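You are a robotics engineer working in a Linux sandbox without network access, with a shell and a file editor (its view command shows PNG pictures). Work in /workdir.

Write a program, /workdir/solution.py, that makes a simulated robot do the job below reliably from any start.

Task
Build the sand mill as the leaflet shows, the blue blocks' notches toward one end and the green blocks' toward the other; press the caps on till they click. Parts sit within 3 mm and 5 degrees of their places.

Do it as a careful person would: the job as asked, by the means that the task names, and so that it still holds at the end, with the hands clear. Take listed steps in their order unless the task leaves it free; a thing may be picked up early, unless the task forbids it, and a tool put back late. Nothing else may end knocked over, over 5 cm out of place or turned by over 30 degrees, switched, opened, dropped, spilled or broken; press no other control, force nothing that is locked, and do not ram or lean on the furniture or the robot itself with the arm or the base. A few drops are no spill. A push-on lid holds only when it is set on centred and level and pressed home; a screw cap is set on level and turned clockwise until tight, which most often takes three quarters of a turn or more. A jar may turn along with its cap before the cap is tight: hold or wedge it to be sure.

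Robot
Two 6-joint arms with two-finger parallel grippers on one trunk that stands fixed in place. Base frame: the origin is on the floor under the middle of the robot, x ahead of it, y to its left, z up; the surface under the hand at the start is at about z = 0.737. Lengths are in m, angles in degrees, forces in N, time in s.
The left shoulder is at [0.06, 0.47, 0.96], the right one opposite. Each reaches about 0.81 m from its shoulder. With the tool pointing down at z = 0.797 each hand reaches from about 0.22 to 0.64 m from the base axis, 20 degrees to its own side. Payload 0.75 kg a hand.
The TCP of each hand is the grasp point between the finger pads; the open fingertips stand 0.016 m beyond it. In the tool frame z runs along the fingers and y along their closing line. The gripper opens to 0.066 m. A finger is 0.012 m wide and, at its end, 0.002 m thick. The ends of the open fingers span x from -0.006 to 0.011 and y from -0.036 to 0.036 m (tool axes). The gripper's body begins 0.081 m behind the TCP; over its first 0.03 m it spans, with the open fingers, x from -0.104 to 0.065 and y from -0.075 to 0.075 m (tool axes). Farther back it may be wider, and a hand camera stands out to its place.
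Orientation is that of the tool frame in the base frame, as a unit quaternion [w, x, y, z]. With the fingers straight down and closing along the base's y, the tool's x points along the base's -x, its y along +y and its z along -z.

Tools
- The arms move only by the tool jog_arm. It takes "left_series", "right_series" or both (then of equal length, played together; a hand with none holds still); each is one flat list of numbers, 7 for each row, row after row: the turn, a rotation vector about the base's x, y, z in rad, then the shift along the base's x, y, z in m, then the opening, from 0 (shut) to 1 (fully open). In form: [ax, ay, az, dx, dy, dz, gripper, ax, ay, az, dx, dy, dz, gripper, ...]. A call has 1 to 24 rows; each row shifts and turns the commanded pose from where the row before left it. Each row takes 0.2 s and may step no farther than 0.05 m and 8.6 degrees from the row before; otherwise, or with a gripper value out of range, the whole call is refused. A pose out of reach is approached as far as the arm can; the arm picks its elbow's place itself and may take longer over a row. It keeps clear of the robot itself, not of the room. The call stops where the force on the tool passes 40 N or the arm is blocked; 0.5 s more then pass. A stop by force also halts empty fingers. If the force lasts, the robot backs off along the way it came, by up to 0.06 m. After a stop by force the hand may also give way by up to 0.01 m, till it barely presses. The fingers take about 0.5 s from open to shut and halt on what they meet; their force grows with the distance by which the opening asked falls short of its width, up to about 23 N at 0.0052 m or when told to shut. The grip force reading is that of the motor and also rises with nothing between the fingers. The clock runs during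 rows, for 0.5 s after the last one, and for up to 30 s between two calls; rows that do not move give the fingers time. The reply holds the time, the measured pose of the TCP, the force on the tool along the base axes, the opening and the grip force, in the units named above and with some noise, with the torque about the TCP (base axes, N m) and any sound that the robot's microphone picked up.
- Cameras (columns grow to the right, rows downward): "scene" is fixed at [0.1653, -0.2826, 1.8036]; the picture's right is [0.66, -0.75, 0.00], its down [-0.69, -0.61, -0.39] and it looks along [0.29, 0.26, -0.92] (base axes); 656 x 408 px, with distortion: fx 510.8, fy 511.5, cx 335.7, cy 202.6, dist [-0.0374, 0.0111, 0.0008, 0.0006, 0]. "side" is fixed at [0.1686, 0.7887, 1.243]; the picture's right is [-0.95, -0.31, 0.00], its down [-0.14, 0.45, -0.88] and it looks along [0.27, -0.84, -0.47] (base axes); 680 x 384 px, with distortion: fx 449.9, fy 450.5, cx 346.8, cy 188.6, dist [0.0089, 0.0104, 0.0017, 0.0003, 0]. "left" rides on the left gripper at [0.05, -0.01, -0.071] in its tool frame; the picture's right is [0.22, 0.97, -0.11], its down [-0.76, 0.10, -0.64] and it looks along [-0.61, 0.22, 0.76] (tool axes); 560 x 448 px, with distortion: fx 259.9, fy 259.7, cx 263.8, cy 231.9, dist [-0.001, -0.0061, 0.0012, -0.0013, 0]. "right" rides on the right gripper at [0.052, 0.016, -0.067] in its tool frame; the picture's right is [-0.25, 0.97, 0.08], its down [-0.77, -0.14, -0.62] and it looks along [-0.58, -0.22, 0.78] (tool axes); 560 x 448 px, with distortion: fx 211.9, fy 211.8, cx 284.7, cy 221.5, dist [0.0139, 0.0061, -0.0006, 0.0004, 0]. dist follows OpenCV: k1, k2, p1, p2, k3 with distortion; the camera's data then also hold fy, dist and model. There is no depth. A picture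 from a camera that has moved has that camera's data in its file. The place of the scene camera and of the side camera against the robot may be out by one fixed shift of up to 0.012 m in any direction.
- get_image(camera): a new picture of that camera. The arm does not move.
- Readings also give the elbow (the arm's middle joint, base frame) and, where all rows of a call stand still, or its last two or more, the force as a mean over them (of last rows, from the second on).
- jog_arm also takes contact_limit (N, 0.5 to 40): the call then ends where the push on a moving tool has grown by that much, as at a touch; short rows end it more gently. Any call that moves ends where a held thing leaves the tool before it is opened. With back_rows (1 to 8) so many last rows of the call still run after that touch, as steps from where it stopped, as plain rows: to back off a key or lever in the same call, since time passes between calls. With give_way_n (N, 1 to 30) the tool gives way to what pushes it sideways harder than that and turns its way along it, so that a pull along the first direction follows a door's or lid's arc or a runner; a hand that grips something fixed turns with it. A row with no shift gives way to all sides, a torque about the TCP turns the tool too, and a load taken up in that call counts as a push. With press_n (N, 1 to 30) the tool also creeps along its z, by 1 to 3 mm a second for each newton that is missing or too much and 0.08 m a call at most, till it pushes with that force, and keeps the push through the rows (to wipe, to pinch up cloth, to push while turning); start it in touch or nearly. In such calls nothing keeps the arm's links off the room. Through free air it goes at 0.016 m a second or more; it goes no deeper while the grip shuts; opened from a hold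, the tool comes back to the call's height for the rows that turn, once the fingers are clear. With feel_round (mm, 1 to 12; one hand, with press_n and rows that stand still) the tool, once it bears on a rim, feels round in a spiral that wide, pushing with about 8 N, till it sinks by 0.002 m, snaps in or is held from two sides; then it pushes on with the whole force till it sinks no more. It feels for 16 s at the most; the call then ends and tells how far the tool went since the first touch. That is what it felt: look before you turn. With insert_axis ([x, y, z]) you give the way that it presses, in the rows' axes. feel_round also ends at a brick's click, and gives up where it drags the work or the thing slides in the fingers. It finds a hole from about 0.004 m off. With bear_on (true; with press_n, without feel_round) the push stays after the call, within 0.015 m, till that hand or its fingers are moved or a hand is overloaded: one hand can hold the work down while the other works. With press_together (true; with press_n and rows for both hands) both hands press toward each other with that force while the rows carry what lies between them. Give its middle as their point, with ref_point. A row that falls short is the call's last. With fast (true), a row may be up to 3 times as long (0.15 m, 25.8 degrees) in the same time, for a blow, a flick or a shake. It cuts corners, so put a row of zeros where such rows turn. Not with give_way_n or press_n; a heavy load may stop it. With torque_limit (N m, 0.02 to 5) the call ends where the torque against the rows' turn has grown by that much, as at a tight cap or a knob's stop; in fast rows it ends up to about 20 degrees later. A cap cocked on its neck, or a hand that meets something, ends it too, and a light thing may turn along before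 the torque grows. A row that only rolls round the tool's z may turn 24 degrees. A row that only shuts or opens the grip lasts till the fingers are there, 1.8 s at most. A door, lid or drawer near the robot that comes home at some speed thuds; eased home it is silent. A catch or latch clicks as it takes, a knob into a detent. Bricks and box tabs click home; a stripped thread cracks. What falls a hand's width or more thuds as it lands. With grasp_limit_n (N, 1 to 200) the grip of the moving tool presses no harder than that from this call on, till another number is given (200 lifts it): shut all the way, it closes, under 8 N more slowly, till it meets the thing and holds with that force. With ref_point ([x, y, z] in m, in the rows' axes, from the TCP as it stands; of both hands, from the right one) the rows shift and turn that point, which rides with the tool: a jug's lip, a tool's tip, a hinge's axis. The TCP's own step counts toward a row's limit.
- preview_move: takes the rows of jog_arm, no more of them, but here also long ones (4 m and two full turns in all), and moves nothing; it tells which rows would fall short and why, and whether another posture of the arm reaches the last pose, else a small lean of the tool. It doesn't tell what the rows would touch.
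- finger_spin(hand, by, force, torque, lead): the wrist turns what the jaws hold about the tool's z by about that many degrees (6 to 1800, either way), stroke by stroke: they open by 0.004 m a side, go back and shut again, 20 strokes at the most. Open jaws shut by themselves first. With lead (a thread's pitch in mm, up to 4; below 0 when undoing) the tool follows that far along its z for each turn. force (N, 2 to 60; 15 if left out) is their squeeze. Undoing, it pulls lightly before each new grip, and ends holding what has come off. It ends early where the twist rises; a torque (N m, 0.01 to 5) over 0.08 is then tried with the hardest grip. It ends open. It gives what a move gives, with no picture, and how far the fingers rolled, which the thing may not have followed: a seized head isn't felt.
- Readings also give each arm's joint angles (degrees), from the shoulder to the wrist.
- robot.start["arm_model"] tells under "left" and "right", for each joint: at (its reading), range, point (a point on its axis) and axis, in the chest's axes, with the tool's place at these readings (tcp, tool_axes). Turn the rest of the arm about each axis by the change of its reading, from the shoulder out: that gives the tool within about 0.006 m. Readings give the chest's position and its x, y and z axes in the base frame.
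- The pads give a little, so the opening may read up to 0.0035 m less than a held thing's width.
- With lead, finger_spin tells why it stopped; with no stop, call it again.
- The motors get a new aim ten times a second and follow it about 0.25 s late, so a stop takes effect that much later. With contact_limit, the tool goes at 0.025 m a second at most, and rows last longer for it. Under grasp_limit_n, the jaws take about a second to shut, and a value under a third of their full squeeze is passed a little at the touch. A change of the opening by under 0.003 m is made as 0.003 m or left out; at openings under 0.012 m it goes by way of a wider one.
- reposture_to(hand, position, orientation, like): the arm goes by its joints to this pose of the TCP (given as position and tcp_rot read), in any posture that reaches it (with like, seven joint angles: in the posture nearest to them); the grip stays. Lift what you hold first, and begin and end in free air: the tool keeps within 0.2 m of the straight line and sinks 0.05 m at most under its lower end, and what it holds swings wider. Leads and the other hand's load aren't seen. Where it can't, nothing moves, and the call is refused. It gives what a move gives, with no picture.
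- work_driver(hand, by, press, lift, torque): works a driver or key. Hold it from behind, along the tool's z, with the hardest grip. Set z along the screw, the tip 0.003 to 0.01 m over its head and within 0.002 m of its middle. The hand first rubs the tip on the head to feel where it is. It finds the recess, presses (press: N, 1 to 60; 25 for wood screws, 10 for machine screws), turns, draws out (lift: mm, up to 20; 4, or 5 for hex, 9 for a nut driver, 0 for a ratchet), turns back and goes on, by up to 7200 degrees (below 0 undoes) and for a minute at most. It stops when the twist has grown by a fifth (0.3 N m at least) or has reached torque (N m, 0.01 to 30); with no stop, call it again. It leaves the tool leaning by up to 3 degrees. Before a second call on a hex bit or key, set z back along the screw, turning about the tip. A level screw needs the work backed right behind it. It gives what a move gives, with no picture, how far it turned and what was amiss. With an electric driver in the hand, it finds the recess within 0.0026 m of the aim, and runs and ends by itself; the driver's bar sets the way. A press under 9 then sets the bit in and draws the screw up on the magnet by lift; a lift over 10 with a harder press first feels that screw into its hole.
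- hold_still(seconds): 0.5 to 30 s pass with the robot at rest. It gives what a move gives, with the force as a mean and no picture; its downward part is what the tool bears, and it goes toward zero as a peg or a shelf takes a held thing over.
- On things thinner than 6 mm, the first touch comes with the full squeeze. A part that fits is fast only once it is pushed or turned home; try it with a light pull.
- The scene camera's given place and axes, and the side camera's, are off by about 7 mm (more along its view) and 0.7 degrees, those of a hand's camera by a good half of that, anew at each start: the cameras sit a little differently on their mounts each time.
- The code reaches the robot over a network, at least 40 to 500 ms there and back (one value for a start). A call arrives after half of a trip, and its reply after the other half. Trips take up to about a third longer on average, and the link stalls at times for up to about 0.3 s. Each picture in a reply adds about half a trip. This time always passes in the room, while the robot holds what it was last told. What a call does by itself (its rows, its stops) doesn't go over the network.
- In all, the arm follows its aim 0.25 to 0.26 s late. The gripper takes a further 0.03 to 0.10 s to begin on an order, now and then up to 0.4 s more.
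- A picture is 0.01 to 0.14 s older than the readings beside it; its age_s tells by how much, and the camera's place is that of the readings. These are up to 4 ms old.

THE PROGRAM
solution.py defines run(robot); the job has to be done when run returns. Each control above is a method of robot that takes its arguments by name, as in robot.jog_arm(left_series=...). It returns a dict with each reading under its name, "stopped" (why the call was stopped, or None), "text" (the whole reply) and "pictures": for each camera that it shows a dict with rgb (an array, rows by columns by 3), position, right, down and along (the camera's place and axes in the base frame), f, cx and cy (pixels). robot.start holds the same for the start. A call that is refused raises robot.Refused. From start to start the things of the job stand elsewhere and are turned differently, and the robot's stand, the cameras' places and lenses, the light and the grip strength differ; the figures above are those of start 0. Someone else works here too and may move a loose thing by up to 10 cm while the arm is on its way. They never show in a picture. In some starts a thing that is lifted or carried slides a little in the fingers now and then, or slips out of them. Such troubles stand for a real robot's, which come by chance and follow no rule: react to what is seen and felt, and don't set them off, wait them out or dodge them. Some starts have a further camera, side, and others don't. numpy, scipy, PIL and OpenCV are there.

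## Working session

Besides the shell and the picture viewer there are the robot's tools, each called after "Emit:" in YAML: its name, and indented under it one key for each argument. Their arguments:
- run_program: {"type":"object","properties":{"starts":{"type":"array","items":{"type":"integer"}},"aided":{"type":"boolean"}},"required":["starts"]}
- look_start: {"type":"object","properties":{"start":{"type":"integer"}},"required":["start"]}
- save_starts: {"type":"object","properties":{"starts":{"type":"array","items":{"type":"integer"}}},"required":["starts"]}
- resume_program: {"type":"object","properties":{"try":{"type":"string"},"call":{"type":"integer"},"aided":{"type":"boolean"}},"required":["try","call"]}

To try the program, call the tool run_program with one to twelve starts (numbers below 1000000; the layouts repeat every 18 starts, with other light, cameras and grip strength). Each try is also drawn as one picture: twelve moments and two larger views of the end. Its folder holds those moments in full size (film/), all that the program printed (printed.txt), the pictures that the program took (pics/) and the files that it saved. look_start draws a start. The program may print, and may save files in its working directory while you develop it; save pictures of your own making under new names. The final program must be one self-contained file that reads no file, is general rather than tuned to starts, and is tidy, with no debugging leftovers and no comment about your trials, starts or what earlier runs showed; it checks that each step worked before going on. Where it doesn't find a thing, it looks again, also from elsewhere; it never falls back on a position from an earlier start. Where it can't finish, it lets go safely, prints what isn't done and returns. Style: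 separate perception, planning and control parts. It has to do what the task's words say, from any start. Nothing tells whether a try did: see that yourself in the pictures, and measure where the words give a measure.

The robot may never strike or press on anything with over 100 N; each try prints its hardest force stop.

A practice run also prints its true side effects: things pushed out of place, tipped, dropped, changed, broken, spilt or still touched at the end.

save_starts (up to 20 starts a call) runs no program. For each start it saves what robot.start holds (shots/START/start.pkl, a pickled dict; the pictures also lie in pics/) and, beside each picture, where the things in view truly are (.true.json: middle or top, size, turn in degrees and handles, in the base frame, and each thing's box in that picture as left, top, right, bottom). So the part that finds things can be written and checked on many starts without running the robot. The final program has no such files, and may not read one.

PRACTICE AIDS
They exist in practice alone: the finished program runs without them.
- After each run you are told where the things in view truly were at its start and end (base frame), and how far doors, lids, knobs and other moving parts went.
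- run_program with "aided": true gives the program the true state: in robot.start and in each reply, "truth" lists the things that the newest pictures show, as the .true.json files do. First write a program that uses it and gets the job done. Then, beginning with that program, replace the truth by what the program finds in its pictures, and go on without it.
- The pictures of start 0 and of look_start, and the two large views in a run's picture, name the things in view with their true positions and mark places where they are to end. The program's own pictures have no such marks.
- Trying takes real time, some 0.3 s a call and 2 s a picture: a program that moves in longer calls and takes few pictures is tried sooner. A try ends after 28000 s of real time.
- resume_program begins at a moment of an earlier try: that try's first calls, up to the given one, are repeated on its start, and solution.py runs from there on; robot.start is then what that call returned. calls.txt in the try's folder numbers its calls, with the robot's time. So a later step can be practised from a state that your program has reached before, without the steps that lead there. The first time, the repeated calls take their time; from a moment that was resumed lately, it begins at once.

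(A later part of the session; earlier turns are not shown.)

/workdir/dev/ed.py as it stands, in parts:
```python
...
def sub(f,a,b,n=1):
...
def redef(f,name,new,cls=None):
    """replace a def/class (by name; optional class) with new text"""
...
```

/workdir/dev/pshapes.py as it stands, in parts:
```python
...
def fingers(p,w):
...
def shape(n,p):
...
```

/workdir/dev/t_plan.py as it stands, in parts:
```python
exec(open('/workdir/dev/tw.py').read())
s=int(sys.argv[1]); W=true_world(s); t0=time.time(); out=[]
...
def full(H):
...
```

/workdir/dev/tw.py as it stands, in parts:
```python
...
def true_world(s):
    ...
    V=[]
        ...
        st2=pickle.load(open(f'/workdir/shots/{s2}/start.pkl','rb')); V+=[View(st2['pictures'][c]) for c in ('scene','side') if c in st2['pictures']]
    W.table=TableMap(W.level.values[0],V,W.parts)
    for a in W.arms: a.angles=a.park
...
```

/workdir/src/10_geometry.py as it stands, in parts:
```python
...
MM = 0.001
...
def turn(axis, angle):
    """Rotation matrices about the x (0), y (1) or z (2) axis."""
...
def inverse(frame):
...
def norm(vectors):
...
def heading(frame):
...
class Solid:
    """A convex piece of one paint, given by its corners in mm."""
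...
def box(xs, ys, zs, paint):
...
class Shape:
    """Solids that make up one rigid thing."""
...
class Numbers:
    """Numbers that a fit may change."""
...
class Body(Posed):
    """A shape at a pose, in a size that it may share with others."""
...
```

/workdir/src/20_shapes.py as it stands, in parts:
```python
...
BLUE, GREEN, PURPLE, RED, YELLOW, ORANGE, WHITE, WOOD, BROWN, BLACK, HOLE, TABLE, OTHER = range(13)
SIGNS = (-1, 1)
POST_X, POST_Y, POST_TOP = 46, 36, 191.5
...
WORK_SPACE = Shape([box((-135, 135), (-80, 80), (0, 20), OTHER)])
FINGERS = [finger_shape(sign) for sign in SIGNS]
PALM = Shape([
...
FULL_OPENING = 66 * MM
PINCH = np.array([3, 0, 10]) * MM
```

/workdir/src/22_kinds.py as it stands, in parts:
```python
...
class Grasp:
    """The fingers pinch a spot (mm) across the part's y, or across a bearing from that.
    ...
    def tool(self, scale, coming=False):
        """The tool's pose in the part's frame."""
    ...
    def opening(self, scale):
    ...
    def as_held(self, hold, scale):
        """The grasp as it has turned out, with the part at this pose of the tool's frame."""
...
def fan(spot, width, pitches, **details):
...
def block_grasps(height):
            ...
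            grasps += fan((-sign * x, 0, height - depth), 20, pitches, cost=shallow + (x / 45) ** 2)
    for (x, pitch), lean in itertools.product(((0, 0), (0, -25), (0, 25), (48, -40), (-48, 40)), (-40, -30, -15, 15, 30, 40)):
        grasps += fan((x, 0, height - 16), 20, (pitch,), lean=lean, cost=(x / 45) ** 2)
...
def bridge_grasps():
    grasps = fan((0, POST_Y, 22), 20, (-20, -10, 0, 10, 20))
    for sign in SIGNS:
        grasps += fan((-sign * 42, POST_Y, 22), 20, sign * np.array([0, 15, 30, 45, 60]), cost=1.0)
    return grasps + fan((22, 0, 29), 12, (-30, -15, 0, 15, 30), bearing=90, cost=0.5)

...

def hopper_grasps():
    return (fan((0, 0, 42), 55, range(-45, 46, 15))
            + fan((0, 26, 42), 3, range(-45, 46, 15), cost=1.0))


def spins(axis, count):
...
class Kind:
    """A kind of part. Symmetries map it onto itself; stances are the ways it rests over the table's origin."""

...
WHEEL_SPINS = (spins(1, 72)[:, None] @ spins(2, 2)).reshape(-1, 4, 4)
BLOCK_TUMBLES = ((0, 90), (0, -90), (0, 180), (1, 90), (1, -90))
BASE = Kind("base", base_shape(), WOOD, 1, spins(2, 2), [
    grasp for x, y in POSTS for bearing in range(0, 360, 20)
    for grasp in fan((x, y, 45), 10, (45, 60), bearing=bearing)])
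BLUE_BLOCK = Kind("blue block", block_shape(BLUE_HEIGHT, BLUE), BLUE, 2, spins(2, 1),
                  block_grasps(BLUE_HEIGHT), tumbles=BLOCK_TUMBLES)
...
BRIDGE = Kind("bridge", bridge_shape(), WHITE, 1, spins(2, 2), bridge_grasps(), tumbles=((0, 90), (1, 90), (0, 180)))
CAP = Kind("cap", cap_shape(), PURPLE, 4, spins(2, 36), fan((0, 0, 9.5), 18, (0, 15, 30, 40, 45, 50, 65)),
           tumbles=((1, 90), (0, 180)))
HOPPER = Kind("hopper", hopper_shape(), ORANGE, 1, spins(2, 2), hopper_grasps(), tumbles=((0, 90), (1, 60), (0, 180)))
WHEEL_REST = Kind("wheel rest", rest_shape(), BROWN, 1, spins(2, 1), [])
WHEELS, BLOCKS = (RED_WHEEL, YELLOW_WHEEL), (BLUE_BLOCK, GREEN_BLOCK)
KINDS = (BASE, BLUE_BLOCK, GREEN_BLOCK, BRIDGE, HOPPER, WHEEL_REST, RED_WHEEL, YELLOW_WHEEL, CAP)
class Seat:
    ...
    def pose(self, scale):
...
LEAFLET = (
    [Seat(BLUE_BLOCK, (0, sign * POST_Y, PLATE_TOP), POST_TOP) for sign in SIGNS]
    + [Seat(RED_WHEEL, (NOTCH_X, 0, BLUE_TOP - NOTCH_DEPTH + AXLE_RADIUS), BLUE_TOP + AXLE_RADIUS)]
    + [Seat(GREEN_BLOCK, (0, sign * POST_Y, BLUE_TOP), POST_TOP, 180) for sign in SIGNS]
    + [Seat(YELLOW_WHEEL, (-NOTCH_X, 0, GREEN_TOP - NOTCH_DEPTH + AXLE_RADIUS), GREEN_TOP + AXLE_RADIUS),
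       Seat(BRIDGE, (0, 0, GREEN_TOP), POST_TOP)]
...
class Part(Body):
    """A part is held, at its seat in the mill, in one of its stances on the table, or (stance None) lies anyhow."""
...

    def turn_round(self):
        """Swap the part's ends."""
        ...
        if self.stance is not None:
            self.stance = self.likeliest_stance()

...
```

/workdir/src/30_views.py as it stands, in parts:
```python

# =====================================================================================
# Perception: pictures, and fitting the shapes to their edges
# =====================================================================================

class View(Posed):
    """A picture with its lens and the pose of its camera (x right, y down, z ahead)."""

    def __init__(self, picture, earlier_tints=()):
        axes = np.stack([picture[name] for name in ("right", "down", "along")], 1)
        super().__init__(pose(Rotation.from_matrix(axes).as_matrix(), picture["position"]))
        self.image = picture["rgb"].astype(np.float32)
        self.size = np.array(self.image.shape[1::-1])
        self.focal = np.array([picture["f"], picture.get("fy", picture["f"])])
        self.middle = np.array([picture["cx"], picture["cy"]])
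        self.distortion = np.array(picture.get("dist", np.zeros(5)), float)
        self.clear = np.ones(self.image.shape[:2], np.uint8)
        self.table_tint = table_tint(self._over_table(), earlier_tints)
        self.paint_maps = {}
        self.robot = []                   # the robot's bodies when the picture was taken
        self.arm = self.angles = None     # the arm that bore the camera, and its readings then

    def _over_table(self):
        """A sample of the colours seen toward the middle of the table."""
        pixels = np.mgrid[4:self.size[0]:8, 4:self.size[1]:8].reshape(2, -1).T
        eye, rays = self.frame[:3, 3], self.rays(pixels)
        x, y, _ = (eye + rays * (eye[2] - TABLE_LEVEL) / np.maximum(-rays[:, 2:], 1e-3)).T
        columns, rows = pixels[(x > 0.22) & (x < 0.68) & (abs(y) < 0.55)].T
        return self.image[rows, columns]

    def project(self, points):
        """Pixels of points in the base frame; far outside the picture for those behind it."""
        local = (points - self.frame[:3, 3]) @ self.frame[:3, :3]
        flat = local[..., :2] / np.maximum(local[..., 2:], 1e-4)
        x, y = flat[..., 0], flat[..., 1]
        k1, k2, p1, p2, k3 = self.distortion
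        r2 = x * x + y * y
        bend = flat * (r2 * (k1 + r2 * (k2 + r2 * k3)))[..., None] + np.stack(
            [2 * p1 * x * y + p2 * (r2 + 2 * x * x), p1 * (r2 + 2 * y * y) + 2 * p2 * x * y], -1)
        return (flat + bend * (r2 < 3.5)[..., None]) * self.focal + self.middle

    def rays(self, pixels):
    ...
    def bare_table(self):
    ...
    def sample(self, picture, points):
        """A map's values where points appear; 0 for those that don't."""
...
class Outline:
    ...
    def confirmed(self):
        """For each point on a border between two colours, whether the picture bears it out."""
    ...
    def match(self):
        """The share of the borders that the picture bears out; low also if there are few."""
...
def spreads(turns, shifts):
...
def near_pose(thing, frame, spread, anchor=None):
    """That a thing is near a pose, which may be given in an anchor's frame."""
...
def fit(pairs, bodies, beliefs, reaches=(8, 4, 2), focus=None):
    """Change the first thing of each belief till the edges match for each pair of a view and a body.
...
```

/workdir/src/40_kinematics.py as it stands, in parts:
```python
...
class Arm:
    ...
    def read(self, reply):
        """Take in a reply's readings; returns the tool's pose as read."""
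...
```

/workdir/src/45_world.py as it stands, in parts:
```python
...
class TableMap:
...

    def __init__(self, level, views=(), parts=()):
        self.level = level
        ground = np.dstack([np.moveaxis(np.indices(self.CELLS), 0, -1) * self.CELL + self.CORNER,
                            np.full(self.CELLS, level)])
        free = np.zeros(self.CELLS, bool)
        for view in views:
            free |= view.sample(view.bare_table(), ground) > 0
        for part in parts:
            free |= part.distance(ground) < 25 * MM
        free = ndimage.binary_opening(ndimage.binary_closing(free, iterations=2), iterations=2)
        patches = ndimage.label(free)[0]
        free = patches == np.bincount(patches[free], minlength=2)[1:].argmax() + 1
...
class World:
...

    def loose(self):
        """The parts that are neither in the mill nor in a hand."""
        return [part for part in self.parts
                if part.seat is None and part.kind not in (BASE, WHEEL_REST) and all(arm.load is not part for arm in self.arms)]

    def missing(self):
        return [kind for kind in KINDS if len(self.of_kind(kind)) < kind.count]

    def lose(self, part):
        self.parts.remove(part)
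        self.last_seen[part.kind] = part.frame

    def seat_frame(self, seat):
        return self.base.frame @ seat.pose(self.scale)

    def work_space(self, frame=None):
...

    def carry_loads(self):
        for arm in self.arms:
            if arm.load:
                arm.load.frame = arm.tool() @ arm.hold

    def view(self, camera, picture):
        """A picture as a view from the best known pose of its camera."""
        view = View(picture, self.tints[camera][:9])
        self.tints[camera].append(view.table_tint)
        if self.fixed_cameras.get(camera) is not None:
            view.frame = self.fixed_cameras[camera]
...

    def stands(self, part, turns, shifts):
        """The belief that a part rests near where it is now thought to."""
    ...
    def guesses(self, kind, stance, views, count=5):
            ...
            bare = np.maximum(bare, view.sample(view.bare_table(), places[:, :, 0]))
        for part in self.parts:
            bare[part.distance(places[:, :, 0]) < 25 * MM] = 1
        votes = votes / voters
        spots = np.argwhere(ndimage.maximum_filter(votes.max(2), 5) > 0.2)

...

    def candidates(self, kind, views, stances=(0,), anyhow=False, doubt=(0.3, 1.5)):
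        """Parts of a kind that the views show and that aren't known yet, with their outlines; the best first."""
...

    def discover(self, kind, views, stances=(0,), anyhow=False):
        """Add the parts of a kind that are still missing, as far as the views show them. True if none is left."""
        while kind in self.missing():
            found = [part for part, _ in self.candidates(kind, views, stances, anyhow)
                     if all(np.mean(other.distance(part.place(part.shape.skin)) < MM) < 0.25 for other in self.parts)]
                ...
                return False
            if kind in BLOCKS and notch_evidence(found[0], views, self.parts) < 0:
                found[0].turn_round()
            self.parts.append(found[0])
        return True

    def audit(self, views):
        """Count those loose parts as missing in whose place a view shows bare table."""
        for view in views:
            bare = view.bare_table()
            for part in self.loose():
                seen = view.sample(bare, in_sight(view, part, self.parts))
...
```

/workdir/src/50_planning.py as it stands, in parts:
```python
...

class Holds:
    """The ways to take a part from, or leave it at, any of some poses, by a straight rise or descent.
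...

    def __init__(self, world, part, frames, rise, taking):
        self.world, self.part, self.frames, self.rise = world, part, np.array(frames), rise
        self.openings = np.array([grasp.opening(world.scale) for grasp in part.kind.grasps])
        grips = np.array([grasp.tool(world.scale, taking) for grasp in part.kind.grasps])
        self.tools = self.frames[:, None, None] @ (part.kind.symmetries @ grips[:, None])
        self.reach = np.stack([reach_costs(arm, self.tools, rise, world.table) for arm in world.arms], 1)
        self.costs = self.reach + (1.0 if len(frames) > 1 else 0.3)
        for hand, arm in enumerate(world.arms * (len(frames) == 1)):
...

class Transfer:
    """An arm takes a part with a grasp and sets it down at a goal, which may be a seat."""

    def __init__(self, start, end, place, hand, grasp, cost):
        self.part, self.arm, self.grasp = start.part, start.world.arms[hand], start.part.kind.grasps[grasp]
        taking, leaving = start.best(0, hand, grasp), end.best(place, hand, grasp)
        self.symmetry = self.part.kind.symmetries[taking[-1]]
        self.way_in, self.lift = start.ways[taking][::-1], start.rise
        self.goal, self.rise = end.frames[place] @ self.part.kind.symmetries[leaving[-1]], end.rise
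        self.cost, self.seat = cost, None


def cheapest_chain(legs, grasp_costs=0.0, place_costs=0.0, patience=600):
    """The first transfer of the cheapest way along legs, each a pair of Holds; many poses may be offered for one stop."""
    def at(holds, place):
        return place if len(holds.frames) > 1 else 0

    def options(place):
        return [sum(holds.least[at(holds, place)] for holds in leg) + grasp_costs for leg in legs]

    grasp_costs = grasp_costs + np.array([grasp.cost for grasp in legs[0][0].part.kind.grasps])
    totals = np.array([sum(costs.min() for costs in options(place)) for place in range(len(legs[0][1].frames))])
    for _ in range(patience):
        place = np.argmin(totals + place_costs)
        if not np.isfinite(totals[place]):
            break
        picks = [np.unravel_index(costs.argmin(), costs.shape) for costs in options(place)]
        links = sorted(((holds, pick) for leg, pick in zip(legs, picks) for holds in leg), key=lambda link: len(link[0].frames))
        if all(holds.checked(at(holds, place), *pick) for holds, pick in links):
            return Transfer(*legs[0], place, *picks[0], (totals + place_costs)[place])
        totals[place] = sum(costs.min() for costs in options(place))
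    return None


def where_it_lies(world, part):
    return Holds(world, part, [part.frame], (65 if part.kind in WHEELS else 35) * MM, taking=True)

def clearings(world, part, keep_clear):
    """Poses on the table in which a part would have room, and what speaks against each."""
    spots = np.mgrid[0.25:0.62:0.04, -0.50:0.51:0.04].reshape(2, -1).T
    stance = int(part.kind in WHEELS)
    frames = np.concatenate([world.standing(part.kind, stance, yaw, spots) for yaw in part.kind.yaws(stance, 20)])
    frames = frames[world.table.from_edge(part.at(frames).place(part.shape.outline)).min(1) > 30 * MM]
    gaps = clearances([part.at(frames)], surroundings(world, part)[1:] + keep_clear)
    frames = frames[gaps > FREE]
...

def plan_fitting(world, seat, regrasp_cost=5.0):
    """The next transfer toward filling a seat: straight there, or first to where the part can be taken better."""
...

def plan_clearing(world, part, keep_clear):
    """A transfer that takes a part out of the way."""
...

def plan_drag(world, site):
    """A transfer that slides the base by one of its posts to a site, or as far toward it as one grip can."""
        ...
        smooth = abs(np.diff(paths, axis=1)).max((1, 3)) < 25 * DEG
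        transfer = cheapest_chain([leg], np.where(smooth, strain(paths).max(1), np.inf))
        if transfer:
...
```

```bash
cd /workdir && cat > /tmp/e.py <<'E'
import sys; sys.path.insert(0,'dev')
from ed import *
# ---- kinds
redef('22','turn_round',''); redef('22','likeliest_stance','')
sub('22','BLOCK_TUMBLES = ((0, 90), (0, -90), (0, 180), (1, 90), (1, -90))','BLOCK_TUMBLES = ((0, 90), (0, -90), (1, 90), (1, -90), (0, 180))')
sub('22','''    for (x, pitch), lean in''','''    for sign in SIGNS:
        grasps += fan((-sign * 45, 0, 14), 20, (sign * 135, sign * 150), cost=5.0)
    for (x, pitch), lean in''')
sub('22','''sign * np.array([0, 15, 30, 45, 60]), cost=1.0)
    return grasps + fan((22, 0, 29), 12, (-30, -15, 0, 15, 30), bearing=90, cost=0.5)''','''sign * np.array([0, 15, 30, 45, 60, 135, 150]), cost=1.0)
    return grasps + fan((22, 0, 29), 12, range(-60, 61, 15), bearing=90, cost=0.5)''')
redef('22','hopper_grasps','''
def hopper_grasps():
    return (fan((0, 0, 42), 55, range(-45, 46, 15)) + fan((0, 26, 42), 3, range(-45, 46, 15), cost=1.0)
            + fan((0, 0, 30), 55, (-130, -120, -110)) + fan((0, 14, 4), 28, (135, 150), bearing=-90))
''')
sub('22','tumbles=((0, 90), (1, 60), (0, 180))','tumbles=((1, 60), (0, 180), (0, 90))')
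sub('22','(0, 15, 30, 40, 45, 50, 65)','(0, 15, 30, 40, 45, 50, 65, 135, 150)')
sub('22','''Symmetries map it onto itself; stances are the ways it rests over the table's origin."""''','''Symmetries map it onto itself.

    Stances are the ways it rests over the table's origin; from each, one grasp can turn it into an earlier one.
    """''')
# ---- world
sub('45','''            if kind in BLOCKS and notch_evidence(found[0], views, self.parts) < 0:
                found[0].turn_round()
            self.parts.append(found[0])
''','''            part = found[0]
            if kind in BLOCKS and notch_evidence(part, views, self.parts) < 0:
                part.frame = part.frame @ pose(turn(2, np.pi))
                part.stance = part.stance and self.stance_of(part)
            self.parts.append(part)
            self.note_if_seated(part)
''')
sub('45','''    def loose(self):''','''    def next_seat(self):
        return next((seat for seat in LEAFLET if not (self.seated(seat) and self.seated(seat).fast)), None)

    def note_if_seated(self, part):
        seat = self.next_seat()
        if seat.kind is part.kind and part.at(self.seat_frame(seat)).distance(part.place(part.shape.corners)).max() < 3 * MM:
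            part.seat, part.frame = seat, self.seat_frame(seat)

    def loose(self):''')
redef('45','loose','''
    def loose(self):
        """The things that are neither of the mill nor in a hand."""
        return [part for part in self.parts
                if part.seat is None and part.kind is not BASE and all(arm.load is not part for arm in self.arms)]
''')
redef('45','lose','''
    def lose(self, part):
        """Have a part looked for again. The base is kept meanwhile, since the seats go by it."""
        self.last_seen[part.kind] = part.frame
        if part.kind is not BASE and part in self.parts:
            self.parts.remove(part)
''')
sub('45','''    def stands(self, part, turns, shifts):''','''    def stance_of(self, part):
        rests = np.array([self.standing(part.kind, stance, 0.0, (0, 0)) for stance in range(len(part.kind.stances))])
        return int(norm(rests[:, 2] - part.frame[2]).argmin())

    def stands(self, part, turns, shifts):''')
redef('45','candidates','''
    def candidates(self, kind, views, guesses=None, doubt=(0.3, 1.5)):
        """Unknown parts of a kind that the views show near some stances and poses, with their outlines; the best first."""
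        found = []
        for stance, frame in guesses or ((0, frame) for frame in self.guesses(kind, 0, views)):
            part = Part(kind, frame, self.size, stance)
            if any(norm(part.middle - other.middle) > 80 * MM and outlines[0].match() > 0.75 for other, outlines in found):
                continue
            seeing = [copy.copy(view) for view in self.seeing(part, views, 0.1 if guesses else 0.25)[:4]]
            beliefs = [self.stands(part, 15, 15)] + [near_pose(view, view.frame, spreads(*doubt)) for view in seeing]
            spans = [view.focal[0] * norm(kind.shape.high - kind.shape.low) / norm(part.middle - view.frame[:3, 3])
                     for view in seeing]
            reaches = np.geomspace(np.clip(max(spans, default=0) / 8, 10, 30), 2, 6)
            outlines = fit([(view, part) for view in seeing], self.parts, beliefs, reaches)
            if any(outline.match() > 0.55 and painted(outline.view, part, self.parts) > 0.6 for outline in outlines):
                found.append((part, outlines))
        return sorted(found, key=lambda each: -sum((outline.confirmed() - (0.5 if each[0].stance is None else 0.4)).sum()
                                                   for outline in each[1]))
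''')
sub('45','def discover(self, kind, views, stances=(0,), anyhow=False):','def discover(self, kind, views, guesses=None):')
sub('45','self.candidates(kind, views, stances, anyhow)','self.candidates(kind, views, guesses)')
sub('45','''    def audit(self, views):''','''    def rediscover(self, kind, views, hints):
        """Like discover, for parts that may lie in any stance, on other things, or near some hinted poses."""
        if kind is BASE:
            return self.rediscover_mill(views)
        guesses = [(stance, frame) for stance in range(len(kind.stances)) for frame in self.guesses(kind, stance, views, 2)]
        return self.discover(kind, views, guesses + [(None, frame) for frame in hints + [frame for _, frame in guesses]])

    def rediscover_mill(self, views):
        base, parts = self.base, self.parts
        solids = [Solid(carry(part.seat.pose(1.0), solid.corners) / MM, solid.paint)
                  for part in parts if part.seat for solid in part.shape.solids]
        self.parts = [part for part in parts if part is not base and not part.seat]
        found = self.candidates(Kind("mill", Shape(BASE.shape.solids + solids), WOOD, 1, spins(2, 1), []), views)
        self.parts = parts
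        if found:
            base.frame = nearest(found[0][0].frame @ BASE.symmetries, base.frame)
            self.carry_loads()
        return bool(found)

    def audit(self, views):''')
sub('45','''        """Count those loose parts as missing in whose place a view shows bare table."""''','''        """Count those things as lost in whose place a view shows bare table."""''')
sub('45','for part in self.loose():','for part in self.loose() + [self.base]:')
redef('45','carry_loads','''
    def carry_loads(self):
        """Let what is held follow its hand, and what is seated the base."""
        for arm in self.arms:
            if arm.load:
                arm.load.frame = arm.tool() @ arm.hold
        for part in self.parts:
            if part.seat:
                part.frame = self.seat_frame(part.seat)
''')
sub('45','''        for part in self.parts:
            if part.seat and part not in parts:
                part.frame = self.seat_frame(part.seat)
''','''        self.carry_loads()
''')
sub('45','''        self.carry_loads()
        return {part: max([outline.match() for outline in outlines if outline.body is part], default=0.0) for part in parts}
''','''        matches = {part: max([outline.match() for outline in outlines if outline.body is part], default=0.0) for part in parts}
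        self.carry_loads()
        return matches
''')
sub('45','''    def __init__(self, level, views=(), parts=()):
        self.level = level
        ground = np.dstack([np.moveaxis(np.indices(self.CELLS), 0, -1) * self.CELL + self.CORNER,
                            np.full(self.CELLS, level)])
        free = np.zeros(self.CELLS, bool)
        for view in views:
            free |= view.sample(view.bare_table(), ground) > 0
        for part in parts:
            free |= part.distance(ground) < 25 * MM
        free = ndimage.binary_opening(ndimage.binary_closing(free, iterations=2), iterations=2)
''','''    def __init__(self, level):
        self.level = level
        self.seen = np.zeros(self.CELLS, bool)

    def update(self, views, parts):
        ground = np.dstack([np.moveaxis(np.indices(self.CELLS), 0, -1) * self.CELL + self.CORNER,
                            np.full(self.CELLS, self.level)])
        for view in views:
            self.seen |= view.sample(view.bare_table(), ground) > 0
        for part in parts:
            self.seen |= part.distance(ground) < 25 * MM
        free = ndimage.binary_opening(ndimage.binary_closing(self.seen, iterations=2), iterations=2)
''')
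sub('dev/tw.py','W.table=TableMap(W.level.values[0],V,W.parts)','W.table=TableMap(W.level.values[0]); W.table.update(V,W.parts)')
# ---- planning
sub('50','''    def __init__(self, world, part, frames, rise, taking):
        self.world, self.part, self.frames, self.rise = world, part, np.array(frames), rise
        self.openings = np.array([grasp.opening(world.scale) for grasp in part.kind.grasps])
        grips = np.array([grasp.tool(world.scale, taking) for grasp in part.kind.grasps])
''','''    def __init__(self, world, part, frames, rise, taking, grasps=None):
        self.world, self.part, self.frames, self.rise = world, part, np.array(frames), rise
        grasps = grasps or part.kind.grasps
        self.openings = np.array([grasp.opening(world.scale) for grasp in grasps])
        grips = np.array([grasp.tool(world.scale, taking) for grasp in grasps])
''')
sub('50','''        self.costs = self.reach + (1.0 if''','''        self.reach += np.array([[grasp.cost / 2] for grasp in grasps])
        self.costs = self.reach + (1.0 if''')
redef('50','Transfer','''
class Transfer:
    """An arm takes a part with a grasp and sets it down at a place, which may be a seat."""

    def __init__(self, start, end, place, hand, grasp, cost):
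        self.world, self.part, self.choice = start.world, start.part, (hand, grasp)
        self.arm, self.grasp = self.world.arms[hand], self.part.kind.grasps[grasp]
        taking = start.best(0, hand, grasp)
        self.symmetry = self.part.kind.symmetries[taking[-1]]
        self.way_in, self.lift = start.ways[taking][::-1], start.rise
        self.cost, self.seat = cost, None
        self._aim(end, end.best(place, hand, grasp))

    def _aim(self, end, leaving):
        self.place, self.rise = end.frames[leaving[0]], end.rise
        self.end_symmetry = self.part.kind.symmetries[leaving[-1]]

    @property
    def goal(self):
        return (self.world.seat_frame(self.seat) if self.seat else self.place) @ self.end_symmetry

    def redirect(self, frames, place_costs, rise):
        """Choose among these places anew, for the part as it now sits in the fingers. False if none will do."""
        end = Holds(self.world, self.part, frames, rise, False, [self.grasp.as_held(self.arm.hold, self.world.scale)])
        hand = self.choice[0]
        while np.isfinite(end.least[:, hand]).any():
            place = np.argmin(end.least[:, hand, 0] + place_costs)
            if end.checked(place, hand, 0):
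                self._aim(end, end.best(place, hand, 0))
                return True
        return False
''')
sub('50','''        return [sum(holds.least[at(holds, place)] for holds in leg) + grasp_costs for leg in legs]

    grasp_costs = grasp_costs + np.array([grasp.cost for grasp in legs[0][0].part.kind.grasps])
''','''        return [sum(holds.least[at(holds, place)] for holds in leg) + extra for leg, extra in zip(legs, (grasp_costs, 0.0))]

''')
sub('50','''    for _ in range(patience):''','''    for _ in range(patience if len(totals) else 0):''')
redef('50','where_it_lies','''
def in_the_way(world, part):
    """Whether a loose part takes up room that the mill needs."""
    return world.base.at(world.base.frame, TOWER).distance(part.place(part.shape.skin)).min() < 4 * MM


def where_it_lies(world, part):
    rise = LIFT + 30 * MM * (part.kind in WHEELS)
    if in_the_way(world, part):
        rise = world.base.place(TOWER.corners)[:, 2].max() + 15 * MM - part.place(part.shape.corners)[:, 2].min()
    return Holds(world, part, [part.frame], max(rise, LIFT), taking=True)
''')
sub('50','world.base.at(world.base.frame, TOWER)','Body(TOWER, world.base.frame, world.size)')
sub('20','FINGERS = [','TOWER = Shape([box((-62.5, 62.5), (-48, 48), (0, POST_TOP), OTHER)])\nFINGERS = [')
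sub('20','PINCH = np','FINGERTIP = np.array([(7.8, 0, 16), (-1.9, 0, 16)]) * MM\nPINCH = np')
sub('50','''class Holds:''','''LIFT = 35 * MM


class Holds:''')
sub('50','def clearings(world, part, keep_clear):','def clearings(world, part, stance, keep_clear=()):')
sub('50','''    stance = int(part.kind in WHEELS)
''','')
sub('50','surroundings(world, part)[1:] + keep_clear)','[*surroundings(world, part)[1:], world.work_space(), *keep_clear])')
redef('50','plan_fitting','''
def table_stances(kind):
    return range(kind in WHEELS, len(kind.stances))


def plan_fitting(world, seat, parts, grasp_costs=0.0, regrasp_cost=5.0):
    """The next transfer of one of the parts toward a seat: straight there, or first to where it can be taken better."""
    ends = [(where_it_lies(world, part), Holds(world, part, [world.seat_frame(seat)], seat.rise * world.scale, taking=False))
            for part in parts]
    found = [transfer for leg in ends if (transfer := cheapest_chain([leg], grasp_costs))]
    for transfer in found:
        transfer.seat = seat
    if not any(transfer.cost < regrasp_cost + 5 or seat.kind not in BLOCKS for transfer in found):
        for start, end in ends:
            frames, costs = clearings(world, start.part, table_stances(seat.kind)[0])
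            leave, take = (Holds(world, start.part, frames, LIFT, taking) for taking in (False, True))
            found.append(cheapest_chain([(start, leave), (take, end)], grasp_costs, costs + regrasp_cost))
    return min(filter(None, found), key=lambda transfer: transfer.cost, default=None)
''')
redef('50','plan_clearing','''
def plan_clearing(world, part, keep_clear=(), grasp_costs=0.0):
    """A transfer to a free and handy place: upright, or else so that the next can bring the part nearer to that."""
    kind, start = part.kind, where_it_lies(world, part)
    for stance in table_stances(kind):
        frames, costs = clearings(world, part, stance, keep_clear)
        costs += 20 * abs(norm(frames[:, :2, 3] - world.nearer_arm(part).shoulder[:2, 3]) - 0.33)
        legs = [(start, Holds(world, part, frames, LIFT, taking=False))]
        onward = [grasp for grasp in kind.grasps
                  if any((rest @ grasp.tool(1.0))[2, 2] < -0.3 for rest in kind.stances[table_stances(kind)[0]:stance])]
        if onward:
            legs.append((Holds(world, part, frames, LIFT, True, onward),))
        if transfer := cheapest_chain(legs, grasp_costs, costs):
            return transfer
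    return None
''')
open('src/55_planner.py','w').write('''

# =====================================================================================
# Planning: what to do next
# =====================================================================================

class Planner:
    """Chooses each transfer from the scene as it is now."""

    def __init__(self, world):
        self.world = world
        self.siting_steps = 8
        self.doubts = {kind: np.zeros((2, len(kind.grasps))) for kind in KINDS}    # for each hand and grasp

    def note_failure(self, transfer):
        self.doubts[transfer.part.kind][transfer.choice] += 1.5

    def _clearing(self, part, keep_clear=()):
        return plan_clearing(self.world, part, keep_clear, self.doubts[part.kind])

    def _siting(self):
        """A step toward having the base where both arms can work on it."""
        world = self.world
        site, in_way = plan_site(world)
        if in_way:
            return self._clearing(in_way[0], [world.work_space(frame) for frame in slide(world.base.frame, site, 4)])
        return None if site is world.base.frame else plan_drag(world, site, self.doubts[BASE])

    def _options(self, seat):
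        world = self.world
        if self.siting_steps:
            transfer = self._siting()
            self.siting_steps = self.siting_steps - 1 if transfer else 0
            yield transfer
        movable = [part for part in world.loose() if part.kind.grasps]
        parts = [world.seated(seat)] if world.seated(seat) else [part for part in movable if part.kind is seat.kind]
        yield from (self._clearing(part) for part in movable if in_the_way(world, part) and [part] != parts)
        yield plan_fitting(world, seat, parts, self.doubts[seat.kind])
        for part in (part for part in parts if not part.seat):
            yield self._clearing(part, [part])
            for other in movable:
                if other is not part and part.distance(other.place(other.shape.skin)).min() < 45 * MM:
                    yield self._clearing(other, [world.work_space(world.standing(BASE, 0, heading(part.frame), part.middle))])

    def next_transfer(self, seat):
        return next(filter(None, self._options(seat)), None)
''')
sub('50','def plan_drag(world, site):','def plan_drag(world, site, grasp_costs):')
sub('50','np.where(smooth, strain(paths).max(1), np.inf))','np.where(smooth, strain(paths).max(1) + grasp_costs, np.inf))')
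E
python3 /tmp/e.py
cat > dev/t_notch.py <<'E'
exec(open('/workdir/dev/load.py').read())
sc=0.92; size=Numbers(sc); B=Body(BLUE_BLOCK.shape,pose(),size); H=52
yy,zz=np.mgrid[-10:10:0.25,H-12:H-3:0.25]; wall=np.c_[np.full(yy.size,20.6),yy.ravel(),zz.ravel()]*MM*sc
for pitch in (32,45,58,70):
  R=[]
  for y in np.arange(2,12,0.4):
    for d in np.arange(-2,8,0.3):
        ar=[];gp=[]
        for fl in (0,1):
            g=Grasp((41.55,-y,H-d),41.9,pitch,fl,bearing=90,play=1.6); T=g.tool(sc); o=g.opening(sc)
            F=[Body(s,(T@pose(None,(0,k*o/2,0)))[None]) for s,k in zip(FINGERS,SIGNS)]
            gp.append(clearances(F,[B])[0]); l=carry(inverse(T),wall)/MM; e=16.05-l[:,2]
            ar.append(np.sum((e>0)&(l[:,0]<7.8+0.2*e)&(l[:,0]>-1.9-0.363*e))/16*sc*sc)
        if min(gp)>=TIGHT+0.0001: R.append((min(ar),y,d,min(gp)*1000))
  print(pitch,np.array(sorted(R)[-3:]))
E
export OMP_NUM_THREADS=1 OPENBLAS_NUM_THREADS=1; python3 dev/t_notch.py
```

```text
32 []
45 [[ 2.91 11.6  -2.    2.66]
 [ 3.49 11.6  -1.7   2.66]
 [ 4.81 11.6  -1.4   2.62]]
58 []
70 []
```

```bash
cd /workdir && cat > dev/t_notch.py <<'E'
exec(open('/workdir/dev/load.py').read())
sc=0.95; H=52
def reg(a,b):
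    yy,zz=np.mgrid[-10:10:0.25,a:b:0.25]; return np.c_[np.full(yy.size,20.6),yy.ravel(),zz.ravel()]*MM*sc
wall=reg(H-12,H-3); floor=reg(H-25,H-10.8)
def ins(T,P):
    l=carry(inverse(T),P)/MM; e=16.05-l[:,2]; return (e>0)&(l[:,0]<7.8+0.2*e)&(l[:,0]>-1.9-0.363*e),e
for pitch in (32,45,58,70):
  R=[]
  for y in np.arange(0,12,0.5):
    for d in np.arange(-2,8,0.5):
        ar=[];ok=True
        for fl in (0,1):
            T=Grasp((41.55,-y,H-d),41.9,pitch,fl,bearing=90).tool(sc); m,e=ins(T,wall)
            ar.append(m.sum()/16*sc*sc); ok&=not ins(T,floor)[0].any() and e[m].max(initial=0)<12
        if ok: R.append((min(ar),y,d))
  print(pitch,np.array(sorted(R)[-2:]).tolist())
E
export OMP_NUM_THREADS=1 OPENBLAS_NUM_THREADS=1; python3 dev/t_notch.py
```

```text
32 [[60.24187499999999, 1.5, 2.5], [60.24187499999999, 2.0, 2.5]]
45 [[63.00578124999999, 1.0, 2.5], [63.28781249999999, 0.5, 2.5]]
58 [[66.44656249999998, 3.0, 3.0], [68.13874999999999, 2.5, 3.0]]
70 [[69.83093749999999, 4.0, 3.5], [72.425625, 3.5, 3.5]]
```

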